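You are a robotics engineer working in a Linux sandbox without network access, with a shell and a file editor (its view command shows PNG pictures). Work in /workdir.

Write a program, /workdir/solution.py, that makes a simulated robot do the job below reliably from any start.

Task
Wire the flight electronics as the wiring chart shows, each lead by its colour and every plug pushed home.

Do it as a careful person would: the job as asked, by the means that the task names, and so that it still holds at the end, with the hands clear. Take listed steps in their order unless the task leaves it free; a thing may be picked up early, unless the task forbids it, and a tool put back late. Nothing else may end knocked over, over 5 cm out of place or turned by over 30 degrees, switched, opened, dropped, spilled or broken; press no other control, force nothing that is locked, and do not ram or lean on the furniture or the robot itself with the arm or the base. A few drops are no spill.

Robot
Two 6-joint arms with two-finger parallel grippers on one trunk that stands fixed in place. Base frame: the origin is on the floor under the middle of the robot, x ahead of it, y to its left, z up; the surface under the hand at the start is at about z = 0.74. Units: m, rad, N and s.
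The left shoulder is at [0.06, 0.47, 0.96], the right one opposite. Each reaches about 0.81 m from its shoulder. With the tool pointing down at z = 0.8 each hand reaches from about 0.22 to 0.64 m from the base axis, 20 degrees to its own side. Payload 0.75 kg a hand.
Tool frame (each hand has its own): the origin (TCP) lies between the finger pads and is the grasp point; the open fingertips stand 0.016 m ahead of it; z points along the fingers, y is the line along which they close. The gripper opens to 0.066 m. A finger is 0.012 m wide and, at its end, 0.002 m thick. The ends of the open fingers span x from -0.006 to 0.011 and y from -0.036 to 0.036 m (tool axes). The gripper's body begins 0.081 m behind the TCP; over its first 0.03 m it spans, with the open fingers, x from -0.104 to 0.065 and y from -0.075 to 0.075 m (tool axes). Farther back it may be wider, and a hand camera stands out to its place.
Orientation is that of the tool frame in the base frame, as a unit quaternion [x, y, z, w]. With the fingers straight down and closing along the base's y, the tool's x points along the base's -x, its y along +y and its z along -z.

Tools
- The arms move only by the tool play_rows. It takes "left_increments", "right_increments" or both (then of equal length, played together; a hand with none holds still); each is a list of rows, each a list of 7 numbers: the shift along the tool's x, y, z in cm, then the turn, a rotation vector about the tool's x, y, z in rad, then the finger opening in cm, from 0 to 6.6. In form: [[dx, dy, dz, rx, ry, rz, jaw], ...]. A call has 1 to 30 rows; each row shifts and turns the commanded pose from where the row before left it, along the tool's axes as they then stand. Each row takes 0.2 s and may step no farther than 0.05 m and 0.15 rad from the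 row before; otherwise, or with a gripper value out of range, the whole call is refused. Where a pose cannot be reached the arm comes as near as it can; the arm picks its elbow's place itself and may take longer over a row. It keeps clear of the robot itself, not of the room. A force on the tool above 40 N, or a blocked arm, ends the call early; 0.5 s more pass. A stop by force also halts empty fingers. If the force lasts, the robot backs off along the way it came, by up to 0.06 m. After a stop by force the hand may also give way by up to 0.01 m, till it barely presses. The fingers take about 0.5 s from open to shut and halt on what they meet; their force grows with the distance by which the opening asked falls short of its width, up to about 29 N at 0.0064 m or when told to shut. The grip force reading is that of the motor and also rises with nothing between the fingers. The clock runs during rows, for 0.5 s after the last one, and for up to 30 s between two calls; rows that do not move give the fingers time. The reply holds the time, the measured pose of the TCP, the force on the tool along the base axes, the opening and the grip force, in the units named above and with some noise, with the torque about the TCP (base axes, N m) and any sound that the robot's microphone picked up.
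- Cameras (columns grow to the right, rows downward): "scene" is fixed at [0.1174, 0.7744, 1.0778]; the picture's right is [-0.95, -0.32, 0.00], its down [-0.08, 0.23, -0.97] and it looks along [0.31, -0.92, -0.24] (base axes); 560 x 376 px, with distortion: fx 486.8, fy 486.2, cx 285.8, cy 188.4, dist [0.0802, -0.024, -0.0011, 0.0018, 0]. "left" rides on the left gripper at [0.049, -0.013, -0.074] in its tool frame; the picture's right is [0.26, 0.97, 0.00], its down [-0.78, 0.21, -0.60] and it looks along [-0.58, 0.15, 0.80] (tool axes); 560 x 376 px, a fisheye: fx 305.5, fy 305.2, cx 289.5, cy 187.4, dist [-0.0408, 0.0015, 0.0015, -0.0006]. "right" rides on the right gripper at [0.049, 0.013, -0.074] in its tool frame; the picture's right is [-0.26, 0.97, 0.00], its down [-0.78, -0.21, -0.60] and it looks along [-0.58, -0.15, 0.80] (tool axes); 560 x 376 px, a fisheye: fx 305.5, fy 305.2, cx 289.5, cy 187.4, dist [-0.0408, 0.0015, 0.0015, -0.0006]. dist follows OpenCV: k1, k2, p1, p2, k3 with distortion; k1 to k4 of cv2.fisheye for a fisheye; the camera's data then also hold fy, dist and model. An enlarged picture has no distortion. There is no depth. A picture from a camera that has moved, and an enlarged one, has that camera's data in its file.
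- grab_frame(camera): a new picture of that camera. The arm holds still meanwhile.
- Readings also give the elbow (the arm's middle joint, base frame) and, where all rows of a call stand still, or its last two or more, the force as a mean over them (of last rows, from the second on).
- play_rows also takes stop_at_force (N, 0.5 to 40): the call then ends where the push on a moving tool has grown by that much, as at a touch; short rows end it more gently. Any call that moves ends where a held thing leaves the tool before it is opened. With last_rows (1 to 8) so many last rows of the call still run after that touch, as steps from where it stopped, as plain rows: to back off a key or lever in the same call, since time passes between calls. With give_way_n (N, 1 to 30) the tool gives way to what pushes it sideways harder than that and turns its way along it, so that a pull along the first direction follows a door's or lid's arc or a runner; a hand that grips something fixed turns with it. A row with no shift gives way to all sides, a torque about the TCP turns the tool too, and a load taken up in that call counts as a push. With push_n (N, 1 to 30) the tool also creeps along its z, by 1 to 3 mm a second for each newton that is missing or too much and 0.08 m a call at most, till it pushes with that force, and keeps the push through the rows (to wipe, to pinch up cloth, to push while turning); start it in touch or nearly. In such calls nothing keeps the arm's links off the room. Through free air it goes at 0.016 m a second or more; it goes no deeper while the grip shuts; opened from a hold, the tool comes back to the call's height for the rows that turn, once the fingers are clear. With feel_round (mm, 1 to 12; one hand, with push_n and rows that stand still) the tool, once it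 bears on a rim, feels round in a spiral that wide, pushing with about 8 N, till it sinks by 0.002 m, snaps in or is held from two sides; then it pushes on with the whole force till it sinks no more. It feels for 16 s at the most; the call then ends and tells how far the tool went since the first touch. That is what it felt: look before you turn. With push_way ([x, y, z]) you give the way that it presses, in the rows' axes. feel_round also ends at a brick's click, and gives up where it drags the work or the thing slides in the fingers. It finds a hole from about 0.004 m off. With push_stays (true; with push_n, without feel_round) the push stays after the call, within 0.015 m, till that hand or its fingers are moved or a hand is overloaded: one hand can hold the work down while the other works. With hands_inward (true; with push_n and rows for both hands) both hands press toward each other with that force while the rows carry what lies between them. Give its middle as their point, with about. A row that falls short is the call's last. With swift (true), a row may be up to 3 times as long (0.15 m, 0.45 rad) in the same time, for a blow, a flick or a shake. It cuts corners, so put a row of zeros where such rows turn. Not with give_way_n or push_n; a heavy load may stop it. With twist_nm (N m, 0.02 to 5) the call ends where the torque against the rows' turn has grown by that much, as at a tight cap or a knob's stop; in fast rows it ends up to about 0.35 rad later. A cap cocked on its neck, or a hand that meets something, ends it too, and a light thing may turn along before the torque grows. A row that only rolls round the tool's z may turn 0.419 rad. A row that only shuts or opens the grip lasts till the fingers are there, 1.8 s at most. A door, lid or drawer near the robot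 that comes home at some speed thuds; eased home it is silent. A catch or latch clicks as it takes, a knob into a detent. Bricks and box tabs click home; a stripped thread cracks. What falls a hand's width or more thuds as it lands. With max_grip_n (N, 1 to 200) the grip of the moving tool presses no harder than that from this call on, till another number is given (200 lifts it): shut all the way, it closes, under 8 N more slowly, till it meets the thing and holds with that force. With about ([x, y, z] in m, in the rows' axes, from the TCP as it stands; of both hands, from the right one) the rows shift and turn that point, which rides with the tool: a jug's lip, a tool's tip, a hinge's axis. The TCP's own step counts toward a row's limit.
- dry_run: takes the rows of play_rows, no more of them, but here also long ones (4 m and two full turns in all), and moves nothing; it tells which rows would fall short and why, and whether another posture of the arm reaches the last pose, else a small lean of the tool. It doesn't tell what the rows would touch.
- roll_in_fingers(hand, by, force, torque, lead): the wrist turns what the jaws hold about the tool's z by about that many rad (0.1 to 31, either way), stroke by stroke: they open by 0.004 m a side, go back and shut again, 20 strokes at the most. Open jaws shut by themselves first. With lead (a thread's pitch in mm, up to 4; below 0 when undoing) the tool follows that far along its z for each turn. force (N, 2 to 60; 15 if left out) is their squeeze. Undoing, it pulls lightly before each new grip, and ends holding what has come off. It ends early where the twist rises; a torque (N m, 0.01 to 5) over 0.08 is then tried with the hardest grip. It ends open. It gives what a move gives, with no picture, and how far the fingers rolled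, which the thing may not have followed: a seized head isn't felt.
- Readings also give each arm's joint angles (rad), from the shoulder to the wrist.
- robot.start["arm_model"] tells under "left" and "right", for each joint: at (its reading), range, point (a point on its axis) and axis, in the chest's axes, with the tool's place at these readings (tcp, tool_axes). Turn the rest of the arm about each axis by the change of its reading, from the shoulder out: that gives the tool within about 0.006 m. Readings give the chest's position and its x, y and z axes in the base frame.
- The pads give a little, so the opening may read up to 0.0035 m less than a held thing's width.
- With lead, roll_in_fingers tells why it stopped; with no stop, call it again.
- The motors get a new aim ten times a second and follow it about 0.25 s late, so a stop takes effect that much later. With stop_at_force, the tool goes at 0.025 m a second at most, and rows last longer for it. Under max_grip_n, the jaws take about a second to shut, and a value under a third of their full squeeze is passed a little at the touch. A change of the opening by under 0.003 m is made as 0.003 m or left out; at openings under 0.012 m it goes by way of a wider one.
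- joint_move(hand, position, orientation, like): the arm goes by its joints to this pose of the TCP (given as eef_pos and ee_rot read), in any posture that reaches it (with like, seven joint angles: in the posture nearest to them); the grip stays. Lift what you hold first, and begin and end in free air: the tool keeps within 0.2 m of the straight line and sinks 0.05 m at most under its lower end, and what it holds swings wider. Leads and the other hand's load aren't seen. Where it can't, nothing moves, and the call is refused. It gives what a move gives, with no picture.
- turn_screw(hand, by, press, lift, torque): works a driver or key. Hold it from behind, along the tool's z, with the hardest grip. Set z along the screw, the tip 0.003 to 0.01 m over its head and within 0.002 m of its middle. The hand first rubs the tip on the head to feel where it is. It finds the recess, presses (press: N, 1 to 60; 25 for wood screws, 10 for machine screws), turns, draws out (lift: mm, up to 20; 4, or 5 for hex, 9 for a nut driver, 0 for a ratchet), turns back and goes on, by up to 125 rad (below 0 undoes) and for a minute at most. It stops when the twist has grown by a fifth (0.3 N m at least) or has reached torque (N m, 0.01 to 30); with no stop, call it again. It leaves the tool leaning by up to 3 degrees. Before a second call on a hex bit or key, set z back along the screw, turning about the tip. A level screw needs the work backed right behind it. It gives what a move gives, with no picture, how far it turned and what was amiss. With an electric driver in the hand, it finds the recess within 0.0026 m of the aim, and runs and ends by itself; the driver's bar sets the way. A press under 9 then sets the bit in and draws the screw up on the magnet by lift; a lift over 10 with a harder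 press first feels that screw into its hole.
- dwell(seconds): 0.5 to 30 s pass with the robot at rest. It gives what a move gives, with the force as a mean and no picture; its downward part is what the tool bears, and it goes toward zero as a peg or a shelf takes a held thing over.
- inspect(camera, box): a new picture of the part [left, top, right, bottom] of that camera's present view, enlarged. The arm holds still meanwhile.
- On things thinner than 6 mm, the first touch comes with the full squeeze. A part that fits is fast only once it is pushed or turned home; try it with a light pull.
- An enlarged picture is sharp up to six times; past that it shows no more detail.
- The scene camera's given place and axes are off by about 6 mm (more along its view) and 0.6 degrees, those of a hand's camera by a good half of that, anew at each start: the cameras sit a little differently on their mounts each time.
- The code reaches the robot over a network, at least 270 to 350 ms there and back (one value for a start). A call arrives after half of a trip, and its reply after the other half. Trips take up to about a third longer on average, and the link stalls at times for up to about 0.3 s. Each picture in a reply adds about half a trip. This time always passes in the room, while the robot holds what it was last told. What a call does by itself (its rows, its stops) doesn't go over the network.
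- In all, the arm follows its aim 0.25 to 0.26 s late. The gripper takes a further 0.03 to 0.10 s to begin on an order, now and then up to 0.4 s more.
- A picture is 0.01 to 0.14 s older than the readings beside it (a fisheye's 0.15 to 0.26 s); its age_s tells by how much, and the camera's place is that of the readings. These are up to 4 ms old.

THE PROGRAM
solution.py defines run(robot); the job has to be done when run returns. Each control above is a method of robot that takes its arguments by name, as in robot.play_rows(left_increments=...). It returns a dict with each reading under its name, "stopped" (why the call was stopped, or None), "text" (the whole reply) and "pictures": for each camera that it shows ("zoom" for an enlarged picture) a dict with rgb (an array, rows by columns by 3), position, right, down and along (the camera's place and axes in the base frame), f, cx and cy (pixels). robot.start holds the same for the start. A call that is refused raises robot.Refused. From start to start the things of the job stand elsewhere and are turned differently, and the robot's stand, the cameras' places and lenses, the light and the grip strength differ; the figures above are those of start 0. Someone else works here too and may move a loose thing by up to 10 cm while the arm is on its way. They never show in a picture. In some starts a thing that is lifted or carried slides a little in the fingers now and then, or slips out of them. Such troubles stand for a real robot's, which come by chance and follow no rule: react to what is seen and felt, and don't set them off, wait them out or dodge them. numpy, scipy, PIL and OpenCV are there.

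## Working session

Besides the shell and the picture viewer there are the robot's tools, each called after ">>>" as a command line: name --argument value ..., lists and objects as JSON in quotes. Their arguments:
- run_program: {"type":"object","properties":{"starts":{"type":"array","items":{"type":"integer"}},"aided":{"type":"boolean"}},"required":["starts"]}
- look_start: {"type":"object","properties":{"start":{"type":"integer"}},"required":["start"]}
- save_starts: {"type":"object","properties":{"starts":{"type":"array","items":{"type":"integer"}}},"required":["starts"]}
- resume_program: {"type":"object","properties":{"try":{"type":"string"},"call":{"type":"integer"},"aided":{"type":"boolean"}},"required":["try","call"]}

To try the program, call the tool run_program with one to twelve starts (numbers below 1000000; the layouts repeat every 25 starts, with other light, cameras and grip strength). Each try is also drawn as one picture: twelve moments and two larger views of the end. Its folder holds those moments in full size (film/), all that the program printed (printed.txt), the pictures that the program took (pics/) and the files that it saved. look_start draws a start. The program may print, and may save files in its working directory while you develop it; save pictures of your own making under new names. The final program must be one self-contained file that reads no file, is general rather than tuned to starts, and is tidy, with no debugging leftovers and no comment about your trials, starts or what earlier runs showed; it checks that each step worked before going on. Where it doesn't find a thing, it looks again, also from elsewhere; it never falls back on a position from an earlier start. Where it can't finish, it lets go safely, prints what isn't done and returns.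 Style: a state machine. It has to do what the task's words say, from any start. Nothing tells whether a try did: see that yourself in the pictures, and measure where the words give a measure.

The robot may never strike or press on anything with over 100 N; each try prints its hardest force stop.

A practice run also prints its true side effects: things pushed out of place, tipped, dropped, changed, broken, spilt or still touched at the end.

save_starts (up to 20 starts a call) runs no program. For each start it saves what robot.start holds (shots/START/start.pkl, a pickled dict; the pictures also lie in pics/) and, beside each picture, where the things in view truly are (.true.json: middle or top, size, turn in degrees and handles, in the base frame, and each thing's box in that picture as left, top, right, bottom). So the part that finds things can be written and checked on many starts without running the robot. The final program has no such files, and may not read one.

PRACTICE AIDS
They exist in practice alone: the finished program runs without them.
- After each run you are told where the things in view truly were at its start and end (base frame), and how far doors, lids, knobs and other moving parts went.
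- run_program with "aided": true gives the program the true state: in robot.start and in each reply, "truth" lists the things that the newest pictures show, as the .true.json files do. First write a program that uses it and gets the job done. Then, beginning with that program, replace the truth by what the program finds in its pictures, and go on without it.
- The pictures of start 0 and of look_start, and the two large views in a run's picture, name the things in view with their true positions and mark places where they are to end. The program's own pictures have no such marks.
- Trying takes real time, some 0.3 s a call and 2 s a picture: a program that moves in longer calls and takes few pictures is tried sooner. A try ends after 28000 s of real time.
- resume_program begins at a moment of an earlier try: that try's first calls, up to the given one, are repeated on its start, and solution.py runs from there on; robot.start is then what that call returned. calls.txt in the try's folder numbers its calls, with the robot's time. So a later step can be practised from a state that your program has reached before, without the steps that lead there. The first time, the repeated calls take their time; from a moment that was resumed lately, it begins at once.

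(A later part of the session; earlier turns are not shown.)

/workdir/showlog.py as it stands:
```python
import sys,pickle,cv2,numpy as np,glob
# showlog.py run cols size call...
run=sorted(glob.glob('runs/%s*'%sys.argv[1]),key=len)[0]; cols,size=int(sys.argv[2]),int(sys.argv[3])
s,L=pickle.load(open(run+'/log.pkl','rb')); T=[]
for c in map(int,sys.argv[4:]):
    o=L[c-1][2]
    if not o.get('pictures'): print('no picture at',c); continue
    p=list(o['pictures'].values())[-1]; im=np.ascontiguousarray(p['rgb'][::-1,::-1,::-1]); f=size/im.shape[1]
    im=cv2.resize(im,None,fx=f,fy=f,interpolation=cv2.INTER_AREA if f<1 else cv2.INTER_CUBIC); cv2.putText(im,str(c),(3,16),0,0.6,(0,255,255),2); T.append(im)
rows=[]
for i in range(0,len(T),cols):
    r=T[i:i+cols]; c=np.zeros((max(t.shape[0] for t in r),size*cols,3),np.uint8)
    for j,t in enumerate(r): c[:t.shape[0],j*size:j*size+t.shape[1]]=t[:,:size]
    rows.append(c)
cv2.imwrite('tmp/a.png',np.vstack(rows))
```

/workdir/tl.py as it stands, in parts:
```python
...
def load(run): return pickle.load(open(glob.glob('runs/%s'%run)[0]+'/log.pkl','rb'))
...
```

>>> run_program --starts '[50,52,53,54,56,58,59,62,63,64,66,67]'

```text
start 50: the program ran to its end; ended at 824 s after 513 calls; force stops 1, the hardest at 40 N; side effects: none; picture: runs/029_start50/film.png
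truly, at the start (base frame, m): green lead middle [0.327, 0.09, 0.742]; green plug middle [0.448, 0.123, 0.745], turned -87.0 degrees; green plug middle [0.451, 0.067, 0.745], turned -87.0 degrees; blue lead middle [0.343, 0.218, 0.742]; blue plug middle [0.452, 0.275, 0.745], turned -75.0 degrees; blue plug middle [0.466, 0.221, 0.745], turned -75.0 degrees; red lead middle [0.303, -0.2, 0.742]; red plug middle [0.419, -0.157, 0.746], turned -83.0 degrees; red plug middle [0.426, -0.213, 0.746], turned -83.0 degrees; yellow lead middle [0.306, -0.08, 0.742]; yellow plug middle [0.414, -0.016, 0.746], turned -72.0 degrees; yellow plug middle [0.431, -0.069, 0.746], turned -72.0 degrees; orange lead middle [0.288, -0.428, 0.742]; orange plug middle [0.401, -0.378, 0.746], turned -79.0 degrees; orange plug middle [0.412, -0.433, 0.746], turned -79.0 degrees; white lead middle [0.325, -0.344, 0.742]
truly, at the end (base frame, m): green lead middle [0.382, 0.128, 0.755]; green plug middle [0.498, 0.22, 0.772], turned -90.0 degrees; green plug middle [0.498, 0.048, 0.772], turned -90.0 degrees; blue lead middle [0.378, 0.069, 0.755]; blue plug middle [0.495, 0.13, 0.771], turned -90.0 degrees; blue plug middle [0.496, 0.006, 0.772], turned -90.0 degrees; red lead middle [0.378, -0.105, 0.755]; red plug middle [0.496, -0.036, 0.772], turned -90.0 degrees; red plug middle [0.495, -0.153, 0.773], turned -89.0 degrees; yellow lead middle [0.389, -0.196, 0.758]; yellow plug middle [0.497, -0.078, 0.772], turned -90.0 degrees; orange lead middle [0.377, -0.225, 0.755]; orange plug middle [0.495, -0.197, 0.773], turned -89.0 degrees; white lead middle [0.377, -0.41, 0.756]; white plug middle [0.495, -0.445, 0.772], turned -90.0 degrees; metal pry tool middle [0.499, 0.61, 0.781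], turned -90.0 degrees

start 52: the program ran to its end; ended at 813 s after 497 calls; force stops 0; side effects: none; picture: runs/029_start52/film.png
truly, at the start (base frame, m): green lead middle [0.362, 0.06, 0.742]; green plug middle [0.482, 0.097, 0.745], turned -86.0 degrees; green plug middle [0.486, 0.041, 0.745], turned -86.0 degrees; blue lead middle [0.393, 0.25, 0.742]; blue plug middle [0.517, 0.252, 0.745], turned -102.0 degrees; blue plug middle [0.505, 0.197, 0.745], turned -102.0 degrees; red lead middle [0.362, -0.121, 0.743]; red plug middle [0.48, -0.153, 0.746], turned -113.0 degrees; red plug middle [0.457, -0.202, 0.746], turned -115.0 degrees; yellow lead middle [0.342, -0.091, 0.743]; yellow plug middle [0.464, -0.057, 0.746], turned -87.0 degrees; yellow plug middle [0.465, -0.11, 0.747], turned -89.0 degrees; orange lead middle [0.296, -0.37, 0.742]; orange plug middle [0.419, -0.38, 0.746], turned -108.0 degrees; orange plug middle [0.402, -0.433, 0.746], turned -108.0 degrees; white lead middle [0.31, -0.293, 0.742]
truly, at the end (base frame, m): green lead middle [0.433, 0.119, 0.757]; green plug middle [0.548, 0.22, 0.772], turned -90.0 degrees; green plug middle [0.548, 0.048, 0.772], turned -90.0 degrees; blue lead middle [0.431, 0.086, 0.756]; blue plug middle [0.545, 0.13, 0.772], turned -90.0 degrees; blue plug middle [0.545, 0.006, 0.772], turned -90.0 degrees; red lead middle [0.428, -0.098, 0.756]; yellow lead middle [0.44, -0.199, 0.76]; yellow plug middle [0.547, -0.315, 0.772], turned 90.0 degrees; yellow plug middle [0.547, -0.078, 0.772], turned 90.0 degrees; orange lead middle [0.427, -0.225, 0.755]; white lead middle [0.427, -0.41, 0.757]; white plug middle [0.545, -0.358, 0.773], turned -90.0 degrees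; white plug middle [0.545, -0.445, 0.773], turned -90.0 degrees; steel probe middle [0.608, 0.573, 0.786], turned -90.0 degrees; metal pry tool middle [0.549, 0.61, 0.781], turned -90.0 degrees

start 53: the program ran to its end; ended at 765 s after 462 calls; force stops 0; side effects: none; picture: runs/029_start53/film.png
truly, at the start (base frame, m): green lead middle [0.353, 0.119, 0.743]; green plug middle [0.478, 0.116, 0.746], turned -101.0 degrees; green plug middle [0.465, 0.061, 0.745], turned -105.0 degrees; blue lead middle [0.399, 0.149, 0.742]; blue plug middle [0.49, 0.232, 0.745], turned -62.0 degrees; blue plug middle [0.518, 0.183, 0.745], turned -61.0 degrees; red lead middle [0.311, -0.122, 0.742]; red plug middle [0.434, -0.129, 0.746], turned -106.0 degrees; red plug middle [0.419, -0.182, 0.746], turned -106.0 degrees; yellow lead middle [0.358, -0.019, 0.742]; yellow plug middle [0.48, 0.007, 0.746], turned -91.0 degrees; yellow plug middle [0.48, -0.049, 0.746], turned -91.0 degrees; orange lead middle [0.363, -0.467, 0.742]; orange plug middle [0.451, -0.38, 0.746], turned -58.0 degrees; orange plug middle [0.481, -0.428, 0.746], turned -58.0 degrees; white lead middle [0.339, -0.235, 0.742]
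truly, at the end (base frame, m): green lead middle [0.431, 0.132, 0.757]; green plug middle [0.548, 0.22, 0.772], turned -90.0 degrees; green plug middle [0.548, 0.048, 0.772], turned -90.0 degrees; blue lead middle [0.43, 0.083, 0.755]; blue plug middle [0.545, 0.13, 0.772], turned -90.0 degrees; blue plug middle [0.545, 0.006, 0.772], turned -91.0 degrees; red lead middle [0.428, -0.103, 0.756]; red plug middle [0.546, -0.036, 0.772], turned -90.0 degrees; red plug middle [0.545, -0.153, 0.773], turned -90.0 degrees; yellow lead middle [0.439, -0.196, 0.759]; yellow plug middle [0.547, -0.078, 0.772], turned -90.0 degrees; yellow plug middle [0.547, -0.315, 0.773], turned -90.0 degrees; orange lead middle [0.427, -0.225, 0.755]; orange plug middle [0.545, -0.197, 0.773], turned -91.0 degrees; white lead middle [0.427, -0.41, 0.756]; white plug middle [0.545, -0.358, 0.773], turned -90.0 degrees

start 54: the program ran to its end; ended at 796 s after 475 calls; force stops 0; side effects: none; picture: runs/029_start54/film.png
truly, at the start (base frame, m): green lead middle [0.342, 0.098, 0.742]; green plug middle [0.467, 0.105, 0.745], turned -99.0 degrees; green plug middle [0.458, 0.05, 0.745], turned -99.0 degrees; blue lead middle [0.357, 0.235, 0.742]; blue plug middle [0.48, 0.234, 0.745], turned -104.0 degrees; blue plug middle [0.467, 0.18, 0.745], turned -104.0 degrees; red lead middle [0.349, -0.158, 0.742]; red plug middle [0.471, -0.174, 0.746], turned -110.0 degrees; red plug middle [0.452, -0.226, 0.746], turned -110.0 degrees; yellow lead middle [0.373, -0.057, 0.742]; yellow plug middle [0.485, 0.0, 0.746], turned -76.0 degrees; yellow plug middle [0.499, -0.054, 0.746], turned -76.0 degrees; orange lead middle [0.349, -0.443, 0.742]; orange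 plug middle [0.472, -0.435, 0.746], turned -99.0 degrees; orange plug middle [0.463, -0.49, 0.746], turned -99.0 degrees; white lead middle [0.37, -0.322, 0.742]
truly, at the end (base frame, m): green lead middle [0.433, 0.119, 0.757]; green plug middle [0.548, 0.22, 0.772], turned -90.0 degrees; green plug middle [0.548, 0.048, 0.772], turned -90.0 degrees; blue lead middle [0.43, 0.085, 0.757]; blue plug middle [0.545, 0.131, 0.772], turned -90.0 degrees; blue plug middle [0.545, 0.006, 0.773], turned -90.0 degrees; red lead middle [0.428, -0.104, 0.755]; red plug middle [0.546, -0.036, 0.772], turned -90.0 degrees; red plug middle [0.546, -0.153, 0.772], turned -90.0 degrees; yellow lead middle [0.439, -0.196, 0.759]; yellow plug middle [0.547, -0.078, 0.772], turned -90.0 degrees; yellow plug middle [0.547, -0.315, 0.772], turned -90.0 degrees; orange lead middle [0.427, -0.226, 0.755]; orange plug middle [0.545, -0.197, 0.773], turned -90.0 degrees; white lead middle [0.427, -0.393, 0.756]; white plug middle [0.545, -0.445, 0.772], turned -90.0 degrees

start 56: the program ran to its end; ended at 834 s after 486 calls; force stops 1, the hardest at 40 N; side effects: none; picture: runs/029_start56/film.png
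truly, at the start (base frame, m): green lead middle [0.34, 0.042, 0.742]; green plug middle [0.442, 0.114, 0.745], turned -64.0 degrees; green plug middle [0.464, 0.065, 0.745], turned -75.0 degrees; blue lead middle [0.4, 0.261, 0.742]; blue plug middle [0.524, 0.262, 0.745], turned -103.0 degrees; blue plug middle [0.511, 0.207, 0.745], turned -103.0 degrees; red lead middle [0.329, -0.152, 0.742]; red plug middle [0.452, -0.17, 0.746], turned -112.0 degrees; red plug middle [0.431, -0.222, 0.746], turned -112.0 degrees; yellow lead middle [0.358, -0.048, 0.742]; yellow plug middle [0.476, -0.006, 0.746], turned -82.0 degrees; yellow plug middle [0.482, -0.061, 0.746], turned -91.0 degrees; orange lead middle [0.276, -0.471, 0.742]; orange plug middle [0.363, -0.383, 0.746], turned -57.0 degrees; orange plug middle [0.393, -0.43, 0.746], turned -58.0 degrees; white lead middle [0.357, -0.359, 0.742]
truly, at the end (base frame, m): green lead middle [0.433, 0.119, 0.757]; green plug middle [0.548, 0.22, 0.772], turned -90.0 degrees; green plug middle [0.548, 0.048, 0.772], turned -90.0 degrees; blue lead middle [0.431, 0.086, 0.756]; blue plug middle [0.545, 0.13, 0.772], turned -90.0 degrees; blue plug middle [0.545, 0.006, 0.772], turned -90.0 degrees; red lead middle [0.428, -0.104, 0.755]; red plug middle [0.546, -0.036, 0.772], turned -90.0 degrees; red plug middle [0.545, -0.153, 0.772], turned -89.0 degrees; yellow lead middle [0.44, -0.196, 0.758]; yellow plug middle [0.547, -0.078, 0.772], turned -90.0 degrees; yellow plug middle [0.547, -0.315, 0.773], turned -90.0 degrees; orange lead middle [0.428, -0.223, 0.754]; orange plug middle [0.546, -0.197, 0.772], turned -91.0 degrees; orange plug middle [0.546, -0.272, 0.772], turned -90.0 degrees; white lead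 middle [0.427, -0.409, 0.757]

start 58: the program ran to its end; ended at 1387 s after 759 calls; force stops 0; side effects: none; picture: runs/029_start58/film.png
truly, at the start (base frame, m): green lead middle [0.386, 0.091, 0.742]; green plug middle [0.507, 0.124, 0.745], turned -88.0 degrees; green plug middle [0.509, 0.068, 0.745], turned -88.0 degrees; blue lead middle [0.345, 0.177, 0.742]; blue plug middle [0.463, 0.213, 0.745], turned -86.0 degrees; blue plug middle [0.467, 0.157, 0.745], turned -86.0 degrees; red lead middle [0.36, -0.166, 0.743]; red plug middle [0.481, -0.165, 0.746], turned -99.0 degrees; red plug middle [0.473, -0.22, 0.746], turned -104.0 degrees; yellow lead middle [0.366, -0.076, 0.743]; yellow plug middle [0.47, -0.006, 0.746], turned -69.0 degrees; yellow plug middle [0.489, -0.058, 0.746], turned -72.0 degrees; orange lead middle [0.388, -0.377, 0.743]; orange plug middle [0.506, -0.361, 0.746], turned -93.0 degrees; orange plug middle [0.51, -0.417, 0.746], turned -97.0 degrees; white lead middle [0.368, -0.303, 0.743]
truly, at the end (base frame, m): green lead middle [0.432, 0.132, 0.757]; green plug middle [0.548, 0.22, 0.772], turned -90.0 degrees; green plug middle [0.548, 0.048, 0.772], turned -90.0 degrees; blue lead middle [0.43, 0.084, 0.755]; blue plug middle [0.545, 0.13, 0.772], turned -90.0 degrees; blue plug middle [0.545, 0.006, 0.772], turned -90.0 degrees; red lead middle [0.428, -0.097, 0.755]; red plug middle [0.546, -0.036, 0.772], turned -90.0 degrees; red plug middle [0.545, -0.153, 0.773], turned -90.0 degrees; yellow lead middle [0.44, -0.196, 0.756]; yellow plug middle [0.547, -0.078, 0.772], turned -90.0 degrees; yellow plug middle [0.547, -0.315, 0.772], turned -90.0 degrees; orange lead middle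 [0.474, -0.309, 0.761]; white lead middle [0.43, -0.37, 0.749]; white plug middle [0.477, -0.357, 0.745], turned -122.0 degrees; white plug middle [0.545, -0.445, 0.772], turned -92.0 degrees
Not done: the white lead is not home in VIDEO RADIO VIDEO.

start 59: the program ran to its end; ended at 730 s after 444 calls; force stops 0; side effects: none; picture: runs/029_start59/film.png
truly, at the start (base frame, m): green lead middle [0.367, 0.124, 0.742]; green plug middle [0.492, 0.113, 0.745], turned -105.0 degrees; green plug middle [0.475, 0.06, 0.745], turned -108.0 degrees; blue lead middle [0.322, 0.179, 0.744]; blue plug middle [0.428, 0.242, 0.745], turned -71.0 degrees; blue plug middle [0.445, 0.188, 0.745], turned -74.0 degrees; red lead middle [0.31, -0.116, 0.742]; red plug middle [0.43, -0.145, 0.746], turned -116.0 degrees; red plug middle [0.405, -0.195, 0.746], turned -116.0 degrees; yellow lead middle [0.317, -0.019, 0.742]; yellow plug middle [0.442, -0.002, 0.746], turned -95.0 degrees; yellow plug middle [0.437, -0.058, 0.746], turned -95.0 degrees; orange lead middle [0.338, -0.453, 0.742]; orange plug middle [0.44, -0.383, 0.746], turned -69.0 degrees; orange plug middle [0.46, -0.435, 0.746], turned -69.0 degrees; white lead middle [0.389, -0.342, 0.742]
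truly, at the end (base frame, m): green lead middle [0.433, 0.118, 0.756]; green plug middle [0.548, 0.22, 0.772], turned -90.0 degrees; green plug middle [0.548, 0.048, 0.772], turned -90.0 degrees; blue lead middle [0.431, 0.085, 0.755]; blue plug middle [0.545, 0.13, 0.772], turned -90.0 degrees; blue plug middle [0.545, 0.006, 0.772], turned -90.0 degrees; red lead middle [0.428, -0.105, 0.755]; red plug middle [0.545, -0.036, 0.772], turned -89.0 degrees; red plug middle [0.545, -0.153, 0.772], turned -89.0 degrees; yellow lead middle [0.439, -0.196, 0.759]; yellow plug middle [0.547, -0.078, 0.772], turned -90.0 degrees; yellow plug middle [0.547, -0.315, 0.772], turned -90.0 degrees; orange lead middle [0.427, -0.226, 0.755]; orange plug middle [0.545, -0.197, 0.773], turned -89.0 degrees; orange plug middle [0.545, -0.272, 0.773], turned -91.0 degrees; white lead middle [0.427, -0.409, 0.756]

start 62: the program ran to its end; ended at 911 s after 529 calls; force stops 0; side effects: none; picture: runs/029_start62/film.png
truly, at the start (base frame, m): green lead middle [0.318, 0.007, 0.744]; green plug middle [0.407, 0.086, 0.745], turned -62.0 degrees; green plug middle [0.447, 0.04, 0.746], turned -67.0 degrees; blue lead middle [0.359, 0.189, 0.742]; blue plug middle [0.48, 0.214, 0.745], turned -91.0 degrees; blue plug middle [0.478, 0.158, 0.745], turned -91.0 degrees; red lead middle [0.311, -0.21, 0.742]; red plug middle [0.423, -0.158, 0.746], turned -78.0 degrees; red plug middle [0.434, -0.212, 0.746], turned -78.0 degrees; yellow lead middle [0.343, -0.022, 0.743]; yellow plug middle [0.468, -0.041, 0.746], turned -111.0 degrees; yellow plug middle [0.445, -0.092, 0.746], turned -112.0 degrees; orange lead middle [0.388, -0.422, 0.742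]; orange plug middle [0.511, -0.435, 0.746], turned -109.0 degrees; orange plug middle [0.493, -0.488, 0.746], turned -109.0 degrees; white lead middle [0.315, -0.312, 0.742]
truly, at the end (base frame, m): green lead middle [0.464, 0.081, 0.76]; green plug middle [0.548, 0.22, 0.772], turned -89.0 degrees; green plug middle [0.548, 0.047, 0.772], turned -88.0 degrees; blue lead middle [0.429, 0.078, 0.753]; blue plug middle [0.545, 0.13, 0.772], turned -90.0 degrees; blue plug middle [0.545, 0.006, 0.772], turned -91.0 degrees; red lead middle [0.428, -0.096, 0.756]; red plug middle [0.546, -0.036, 0.772], turned -90.0 degrees; red plug middle [0.546, -0.153, 0.772], turned -90.0 degrees; yellow lead middle [0.484, -0.147, 0.766]; yellow plug middle [0.547, -0.078, 0.772], turned -90.0 degrees; yellow plug middle [0.547, -0.315, 0.772], turned -90.0 degrees; orange lead middle [0.427, -0.225, 0.754]; orange plug middle [0.545, -0.197, 0.773], turned -89.0 degrees; orange plug middle [0.545, -0.272, 0.772], turned -90.0 degrees; white lead middle [0.427, -0.394, 0.756]

start 63: the program ran to its end; ended at 837 s after 480 calls; force stops 0; side effects: none; picture: runs/029_start63/film.png
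truly, at the start (base frame, m): green lead middle [0.388, 0.122, 0.742]; green plug middle [0.513, 0.116, 0.745], turned -106.0 degrees; green plug middle [0.499, 0.062, 0.745], turned -106.0 degrees; blue lead middle [0.359, 0.237, 0.742]; blue plug middle [0.481, 0.256, 0.745], turned -94.0 degrees; blue plug middle [0.476, 0.2, 0.745], turned -94.0 degrees; red lead middle [0.365, -0.164, 0.742]; red plug middle [0.487, -0.146, 0.746], turned -95.0 degrees; red plug middle [0.482, -0.201, 0.746], turned -95.0 degrees; yellow lead middle [0.34, -0.024, 0.742]; yellow plug middle [0.463, -0.05, 0.746], turned -115.0 degrees; yellow plug middle [0.439, -0.101, 0.746], turned -115.0 degrees; orange lead middle [0.348, -0.393, 0.742]; orange plug middle [0.466, -0.429, 0.746], turned -120.0 degrees; orange plug middle [0.438, -0.477, 0.746], turned -120.0 degrees; white lead middle [0.271, -0.236, 0.742]
truly, at the end (base frame, m): green lead middle [0.432, 0.129, 0.755]; green plug middle [0.548, 0.22, 0.772], turned -90.0 degrees; green plug middle [0.548, 0.048, 0.772], turned -91.0 degrees; blue lead middle [0.427, 0.069, 0.756]; blue plug middle [0.545, 0.13, 0.772], turned -90.0 degrees; blue plug middle [0.545, 0.006, 0.772], turned -90.0 degrees; red lead middle [0.429, -0.104, 0.754]; red plug middle [0.546, -0.036, 0.772], turned -90.0 degrees; yellow lead middle [0.439, -0.195, 0.758]; yellow plug middle [0.547, -0.079, 0.772], turned -89.0 degrees; yellow plug middle [0.547, -0.315, 0.773], turned -90.0 degrees; orange lead middle [0.427, -0.226, 0.754]; white lead middle [0.426, -0.396, 0.757]; white plug middle [0.545, -0.444, 0.773], turned -93.0 degrees; metal pry tool middle [0.549, 0.61, 0.781], turned -90.0 degrees

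start 64: the program ran to its end; ended at 751 s after 451 calls; force stops 0; side effects: none; picture: runs/029_start64/film.png
truly, at the start (base frame, m): green lead middle [0.378, 0.104, 0.742]; green plug middle [0.503, 0.119, 0.745], turned -96.0 degrees; green plug middle [0.497, 0.064, 0.745], turned -96.0 degrees; blue lead middle [0.364, 0.254, 0.742]; blue plug middle [0.487, 0.239, 0.745], turned -110.0 degrees; blue plug middle [0.467, 0.186, 0.745], turned -110.0 degrees; red lead middle [0.367, -0.196, 0.742]; red plug middle [0.482, -0.15, 0.746], turned -81.0 degrees; red plug middle [0.49, -0.205, 0.746], turned -81.0 degrees; yellow lead middle [0.391, -0.035, 0.742]; yellow plug middle [0.513, -0.008, 0.746], turned -91.0 degrees; yellow plug middle [0.512, -0.064, 0.746], turned -91.0 degrees; orange lead middle [0.266, -0.324, 0.741]; orange plug middle [0.384, -0.358, 0.746], turned -119.0 degrees; orange plug middle [0.357, -0.406, 0.746], turned -119.0 degrees; white lead middle [0.384, -0.372, 0.746]
truly, at the end (base frame, m): green lead middle [0.431, 0.132, 0.757]; green plug middle [0.548, 0.22, 0.772], turned -90.0 degrees; green plug middle [0.548, 0.048, 0.772], turned -90.0 degrees; blue lead middle [0.43, 0.084, 0.755]; blue plug middle [0.545, 0.13, 0.772], turned -90.0 degrees; blue plug middle [0.545, 0.006, 0.772], turned -90.0 degrees; red lead middle [0.428, -0.102, 0.755]; red plug middle [0.545, -0.036, 0.772], turned -90.0 degrees; red plug middle [0.545, -0.153, 0.773], turned -91.0 degrees; yellow lead middle [0.439, -0.196, 0.757]; yellow plug middle [0.547, -0.079, 0.772], turned -90.0 degrees; yellow plug middle [0.547, -0.315, 0.772], turned -90.0 degrees; orange lead middle [0.45, -0.288, 0.758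]; orange plug middle [0.545, -0.197, 0.773], turned -90.0 degrees; orange plug middle [0.545, -0.272, 0.773], turned -90.0 degrees; white lead middle [0.438, -0.371, 0.755]

start 66: the program ran to its end; ended at 869 s after 527 calls; force stops 0; side effects: none; picture: runs/029_start66/film.png
truly, at the start (base frame, m): green lead middle [0.387, 0.131, 0.742]; green plug middle [0.509, 0.098, 0.745], turned -118.0 degrees; green plug middle [0.483, 0.049, 0.745], turned -118.0 degrees; blue lead middle [0.387, 0.231, 0.742]; blue plug middle [0.506, 0.262, 0.745], turned -88.0 degrees; blue plug middle [0.508, 0.206, 0.745], turned -88.0 degrees; red lead middle [0.304, -0.191, 0.743]; red plug middle [0.404, -0.107, 0.746], turned -61.0 degrees; red plug middle [0.425, -0.181, 0.746], turned -71.0 degrees; yellow lead middle [0.37, -0.106, 0.742]; yellow plug middle [0.494, -0.076, 0.746], turned -85.0 degrees; yellow plug middle [0.49, -0.133, 0.746], turned -84.0 degrees; orange lead middle [0.343, -0.468, 0.742]; orange plug middle [0.439, -0.39, 0.746], turned -64.0 degrees; orange plug middle [0.464, -0.44, 0.746], turned -64.0 degrees; white lead middle [0.32, -0.373, 0.742]
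truly, at the end (base frame, m): green lead middle [0.433, 0.119, 0.756]; green plug middle [0.548, 0.22, 0.772], turned -90.0 degrees; green plug middle [0.548, 0.048, 0.772], turned -90.0 degrees; blue lead middle [0.43, 0.087, 0.755]; blue plug middle [0.545, 0.13, 0.772], turned -91.0 degrees; blue plug middle [0.544, 0.006, 0.772], turned -91.0 degrees; red lead middle [0.45, -0.146, 0.756]; red plug middle [0.546, -0.036, 0.772], turned -90.0 degrees; red plug middle [0.546, -0.153, 0.772], turned -90.0 degrees; yellow lead middle [0.44, -0.188, 0.757]; yellow plug middle [0.547, -0.079, 0.772], turned -87.0 degrees; yellow plug middle [0.547, -0.315, 0.772], turned -91.0 degrees; orange lead middle [0.433, -0.204, 0.754]; orange plug middle [0.545, -0.197, 0.772], turned -90.0 degrees; orange plug middle [0.546, -0.272, 0.772], turned -90.0 degrees; white lead middle [0.427, -0.41, 0.756]

start 67: the program ran to its end; ended at 795 s after 469 calls; force stops 1, the hardest at 40 N; side effects: none; picture: runs/029_start67/film.png
truly, at the start (base frame, m): green lead middle [0.353, 0.044, 0.742]; green plug middle [0.456, 0.116, 0.745], turned -68.0 degrees; green plug middle [0.477, 0.064, 0.745], turned -68.0 degrees; blue lead middle [0.344, 0.246, 0.742]; blue plug middle [0.467, 0.231, 0.745], turned -110.0 degrees; blue plug middle [0.447, 0.178, 0.745], turned -110.0 degrees; red lead middle [0.383, -0.258, 0.742]; red plug middle [0.465, -0.167, 0.746], turned -58.0 degrees; red plug middle [0.5, -0.213, 0.746], turned -56.0 degrees; yellow lead middle [0.358, -0.044, 0.742]; yellow plug middle [0.478, -0.007, 0.746], turned -86.0 degrees; yellow plug middle [0.482, -0.063, 0.746], turned -86.0 degrees; orange lead middle [0.317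, -0.454, 0.742]; orange plug middle [0.424, -0.391, 0.746], turned -73.0 degrees; orange plug middle [0.441, -0.444, 0.746], turned -73.0 degrees; white lead middle [0.365, -0.314, 0.744]
truly, at the end (base frame, m): green lead middle [0.433, 0.118, 0.757]; green plug middle [0.548, 0.22, 0.772], turned -90.0 degrees; green plug middle [0.548, 0.048, 0.772], turned -90.0 degrees; blue lead middle [0.43, 0.085, 0.755]; blue plug middle [0.545, 0.13, 0.772], turned -90.0 degrees; blue plug middle [0.545, 0.006, 0.772], turned -90.0 degrees; red lead middle [0.428, -0.105, 0.756]; red plug middle [0.546, -0.036, 0.772], turned -90.0 degrees; red plug middle [0.545, -0.153, 0.773], turned -89.0 degrees; yellow lead middle [0.439, -0.195, 0.759]; yellow plug middle [0.547, -0.078, 0.772], turned -90.0 degrees; yellow plug middle [0.547, -0.315, 0.773], turned -90.0 degrees; orange lead middle [0.427, -0.225, 0.755]; orange plug middle [0.545, -0.197, 0.773], turned -90.0 degrees; orange plug middle [0.545, -0.272, 0.773], turned -91.0 degrees; white lead middle [0.427, -0.41, 0.756]
```

```bash
cd /workdir; diff solution.py tmp/solution_027.py && echo same; cat sm.py; python3 sm.py '029_start58' | cut -c1-220 | head -90
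```

```text
same
# sm.py RUN  : compact summary of a trace
import sys,re,glob
for d in sorted(glob.glob('runs/%s'%sys.argv[1]) or glob.glob('runs/%s*'%sys.argv[1])):
    print('#####',d); out=''
    for l in open(d+'/trace.txt'):
        w=l.split()
        if len(w)<2: continue
        n,k=w[0],w[1]; v=re.findall(r'\[([^\]]*)\]',l)
        def tri(i,m=3): return ','.join(v[i].split()[:m])
        if k=='=====': out+='\n%s %s:'%(n,' '.join(w[2:]).replace('FLIGHT COMPUTER','FC').replace('VIDEO RADIO','VR').replace('POWER MODULE','PM').replace('POSITIONING UNIT','PU').replace('RANGE FINDER','RF').replace('SURVEY CAMERA','SC'))
        elif k=='found' and float(w[-1])<0.35: out+=' nf'
        elif k=='hover' and float(w[-1])<0.45: out+=' nh'
        elif k=='close' and float(w[-1])<0.45: out+=' nc'
        elif k=='grasp': out+=' |G%s %s%s/%s s%s%s'%(n,w[2][0],w[4],w[6],w[12],('R' if 'relay' in l else '')+('T' if 'roll 0' not in l and 'roll' in l else '')+('c' if 'covered' in l else ''))
        elif k=='gripped': out+=' w'+w[-1]
        elif k=='STATE' and w[2] in('put_back','finish','recover'): out+=' '+w[2]
        elif k=='STATE' and w[2] in('review','search'):
            m=re.search(r' %s(\d+)$'%w[2][:3],out)
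            out=(out[:m.start()]+' %s%d'%(w[2][:3],int(m.group(1))+1)) if m else out+' %s1'%w[2][:3]
        elif k=='MISHAP': out+=' MISHAP('+l.strip()[-70:]+')'
        elif k=='poke': out+=' p'
        elif k=='missed': out+='-'
        elif k=='push' and int(w[2])>5: out=re.sub(r' P[\d:.-]+$','',out)+' P'+w[2]+':'+tri(0,1)
        elif k=='TEXT': out+=' <'+','.join([a for a,b in (('blk','blocked'),('F40','passed its limit'),('snap','snap'),('pop','pop'),('click','click'),('thud','thud'),('left','left the'),('reach','out of reach')) if b in l] or [' '.join(w[3:])[:60]])+'>'
        elif k=='gap':
            g,m=map(float,v[0].split()[:2])
            if not re.search(r'rev\d+$',out) or g>0.8 or m<6: out+=' gap(%s%.1f,%.1f)'%('' if not re.search(r'rev\d+$',out) else ''.join(x[0] for x in l.split('[')[0].split()[2:])+' ',g,m)
    if len(sys.argv)>2: out='\n'.join(l for l in out.split('\n') if not re.fullmatch(r'\d+ [^:]*: \|G\d+ \S+ s[\d.]+(R w[\d.]+| w[\d.]+ p (P\S+ )?<snap> (P\S+ )?gap\((-[\d.]+|0\.\d),\S+)( sea\d)?( rev12 finish)?',l))
    print(out)
##### runs/029_start58

16 yellow VR LINK (aside): |G19 r15/18 s16.9R w15.8
28 yellow FC LINK (aside): |G30 r25/18 s16.9R w15.8
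39 red FC POWER: |G41 r25/18 s19.4 w10.5 p P15:4.4 <snap> P17:7.3 gap(0.5,9.6)
67 red PM 5 V: |G69 r15/18 s19.4 w10.5 p P17:4.8 <snap> P19:8.6 gap(-1.1,8.8)
95 green FC RANGE (aside): |G98 l15/18 s19.9R w9.7
107 green RF DATA (aside): |G109 l15/18 s19.9R w9.7
118 blue FC GPS: |G120 l35/18 s16.9 w16.0 p P19:6.8 <snap> P21:8.8 gap(-0.0,9.9)
147 blue PU DATA: |G149 l15/18 s16.9 w16.0 p P17:3.5 <snap> P19:7.3 gap(0.6,10.0)
175 green FC RANGE: |G177 l25/18 s19.9 w9.5 p P19:9.4 <snap> P21:13.4 gap(-0.1,9.8)
205 green RF DATA: |G207 l15/18 s19.9 w9.7 p P19:9.8 <snap> P21:12.2 gap(-0.6,9.4)
234 orange PM 12 V (aside): |G237 r15/18 s19.4R w10.5
246 white SC VIDEO (aside): |G248 r15/18 s15.8R w17.8
257 white VR VIDEO (aside): |G259 r15/18 s15.8R w17.8
268 orange PM 12 V: |G270 r15/18 s14.4 w10.7 p P19:7.0 <snap> P21:9.1 gap(-0.2,9.9)
297 orange VR POWER: |G299 r15/18 s19.4 w10.5 p P19:5.1 <snap> P21:8.8 gap(0.3,9.9)
326 white SC VIDEO: |G328 r15/15 s1.3c |G330 r15/50 s6.0Rc
337 white SC VIDEO: |G339 r15/15 s0.8c |G341 r15/50 s6.0Rc w2.1
350 white SC VIDEO: |G352 r15/18 s15.8 w17.8 p P21:6.7 <snap> P23:8.6 gap(-0.5,9.6)
380 white VR VIDEO: |G382 r15/62 s-6.5Rc w1.3 <pop> rev2 gap(PM1V -0.0,0.0) gap(-0.0,0.0) rev2 gap(FCP 1.1,9.8) gap(1.5,9.6) rev5
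416 red FC POWER (retake): gap(1.5,9.7) w10.7 P15:9.1 gap(0.1,9.7) sea2
436 orange PM 12 V: |G438 r15/18 s19.4c w10.5 p P21:6.8 <snap> P23:8.9 gap(-0.4,9.3)
466 white VR VIDEO: |G468 r15/62 s-2.0Rc w2.9 <pop> rev3 gap(PM1V -0.0,0.0) gap(-0.0,0.0) rev6 sea5
511 orange PM 12 V: |G513 r40/21 s4.4 w10.5 p P19:8.5 <snap> P21:10.2 gap(-0.7,9.5)
540 white VR VIDEO: |G542 r15/37 s1.5Rc w6.3
552 white VR VIDEO: |G554 r15/18 s-5.0Rc w18.1
564 white VR VIDEO: |G566 r5/62 s6.0Rc w0.0
576 white VR VIDEO: |G579 r5/62 s23.5Rc nh
581 white VR VIDEO: |G583 r5/62 s23.5Rc nh
585 white VR VIDEO: |G587 r5/62 s6.0Rc nh
589 white VR VIDEO: |G591 r15/50 s23.5Rc w0.0
603 white VR VIDEO: |G605 r5/62 s23.5Rc nh
607 white VR VIDEO: |G609 r5/62 s6.0Rc nh
611 yellow FC LINK: |G613 r20/18 s16.9 w15.8 p P21:7.0 <snap> P23:11.6 gap(-0.1,9.6)
641 yellow VR LINK: |G643 r15/18 s16.9 w15.8 p P17:1.6- p P21:7.7 <snap> P23:10.7 gap(0.2,9.9) rev2 gap(VRP 2.4,9.8) gap(1.7,9.6) rev9 gap(VRV -0.0,0.0) gap(-0.0,0.0) rev1
714 orange VR POWER (retake): gap(2.1,9.7) w10.5 P15:8.9 gap(-0.6,9.8) rev3 gap(VRV -0.0,0.0) gap(-0.0,0.0) rev9 finish
```

```bash
cd /workdir && grep -E "^[0-9]+ (order|lying)" runs/029_start58/trace.txt | awk '$1>=200 && $1<=385' | cut -c1-260; python3 - <<'E'
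import pickle
s,L=pickle.load(open('runs/029_start58/log.pkl','rb'))
print([(i+1,l[0][:4]) for i,l in enumerate(L) if l[2].get('pictures') and (i<16 or 230<i<470)])
E
```

```text
205 order  G0,w0@-295 w1@-330 o0@-365 O0O1, W1W0, Y0Y1
207 lying {'green': [(-48, 106, 0)], 'yellow': [(-51, -57, 0), (-53, -97, 0)], 'orange': [(-53, -347, 0), (-52, -404, -10)], 'white': [(-70, -247, 10), (-73, -305, 0)]}
234 order w0@-295 w1@-330 o0@-365 O0O1, W1W0, Y0Y1
237 lying {'yellow': [(-51, -57, 0), (-53, -97, 0)], 'orange': [(-53, -346, 0), (-51, -404, -10)], 'white': [(-71, -247, 10), (-71, -302, 10)]}
246 order w0@-295 w1@-330 O0O1, W1W0, Y0Y1
248 lying {'yellow': [(-51, -57, 0), (-60, -98, 0)], 'orange': [(-49, -365, 0), (-51, -404, -10)], 'white': [(-69, -247, 10), (-69, -306, 10)]}
257 order w0@-295 O0O1, W1W0, Y0Y1
259 lying {'yellow': [(-59, -55, 10), (-60, -98, 0)], 'orange': [(-49, -365, 0), (-51, -404, -10)], 'white': [(-70, -247, 10), (-50, -330, 0)]}
268 order  O0O1, W1W0, Y0Y1
270 lying {'yellow': [(-59, -55, 10), (-60, -98, 0)], 'orange': [(-50, -365, 0), (-50, -404, -10)], 'white': [(-50, -295, 0), (-49, -331, 0)]}
297 order  O1, W1W0, Y0Y1
299 lying {'yellow': [(-59, -55, 10), (-60, -98, 0)], 'orange': [(-48, -403, -20)], 'white': [(-56, -294, 90), (-49, -331, 0)]}
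326 order  W1W0, Y0Y1
328 lying {'yellow': [(-59, -55, 10), (-53, -100, 0)], 'white': [(-50, -292, -30), (-48, -320, -50)]}
337 order  W1W0, Y0Y1
339 lying {'yellow': [(-59, -55, 10), (-52, -96, 10)], 'white': [(-48, -291, -30), (-49, -320, -60)]}
350 order  W1W0, Y0Y1
352 lying {'yellow': [(-59, -55, 10), (-52, -96, 10)], 'white': [(-43, -292, -40), (-69, -338, -40)]}
380 order  W0, Y0Y1
382 lying {'yellow': [(-53, -61, 0), (-53, -98, 0)], 'white': [(-38, -291, -60)]}
[(2, 'grab'), (4, 'grab'), (6, 'grab'), (7, 'insp'), (9, 'grab'), (10, 'insp'), (12, 'grab'), (13, 'insp'), (15, 'grab'), (16, 'insp'), (234, 'insp'), (237, 'grab'), (239, 'insp'), (241, 'insp'), (248, 'grab'), (250, 'insp'), (252, 'insp'), (259, 'grab'), (261, 'insp'), (263, 'insp'), (270, 'grab'), (272, 'insp'), (274, 'insp'), (278, 'insp'), (280, 'insp'), (284, 'insp'), (297, 'insp'), (299, 'grab'), (301, 'insp'), (303, 'insp'), (307, 'insp'), (309, 'insp'), (313, 'insp'), (326, 'insp'), (328, 'grab'), (330, 'insp'), (332, 'insp'), (334, 'insp'), (339, 'grab'), (341, 'insp'), (343, 'insp'), (345, 'insp'), (352, 'grab'), (354, 'insp'), (356, 'insp'), (360, 'insp'), (362, 'insp'), (366, 'insp'), (380, 'insp'), (382, 'grab'), (384, 'insp'), (386, 'insp'), (394, 'insp'), (396, 'insp'), (398, 'insp'), (400, 'insp'), (402, 'insp'), (404, 'insp'), (407, 'insp'), (409, 'insp'), (411, 'insp'), (413, 'insp'), (416, 'insp'), (418, 'insp'), (421, 'insp'), (432, 'insp'), (434, 'grab'), (436, 'grab'), (438, 'grab'), (440, 'insp'), (442, 'insp'), (446, 'insp'), (448, 'insp'), (452, 'insp'), (466, 'insp'), (468, 'grab'), (470, 'insp')]
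```

```bash
cd /workdir && python3 showlog.py 029_start58 3 560 9 237 270 299 328 339 352 382 438
```

```text
(no output)
```

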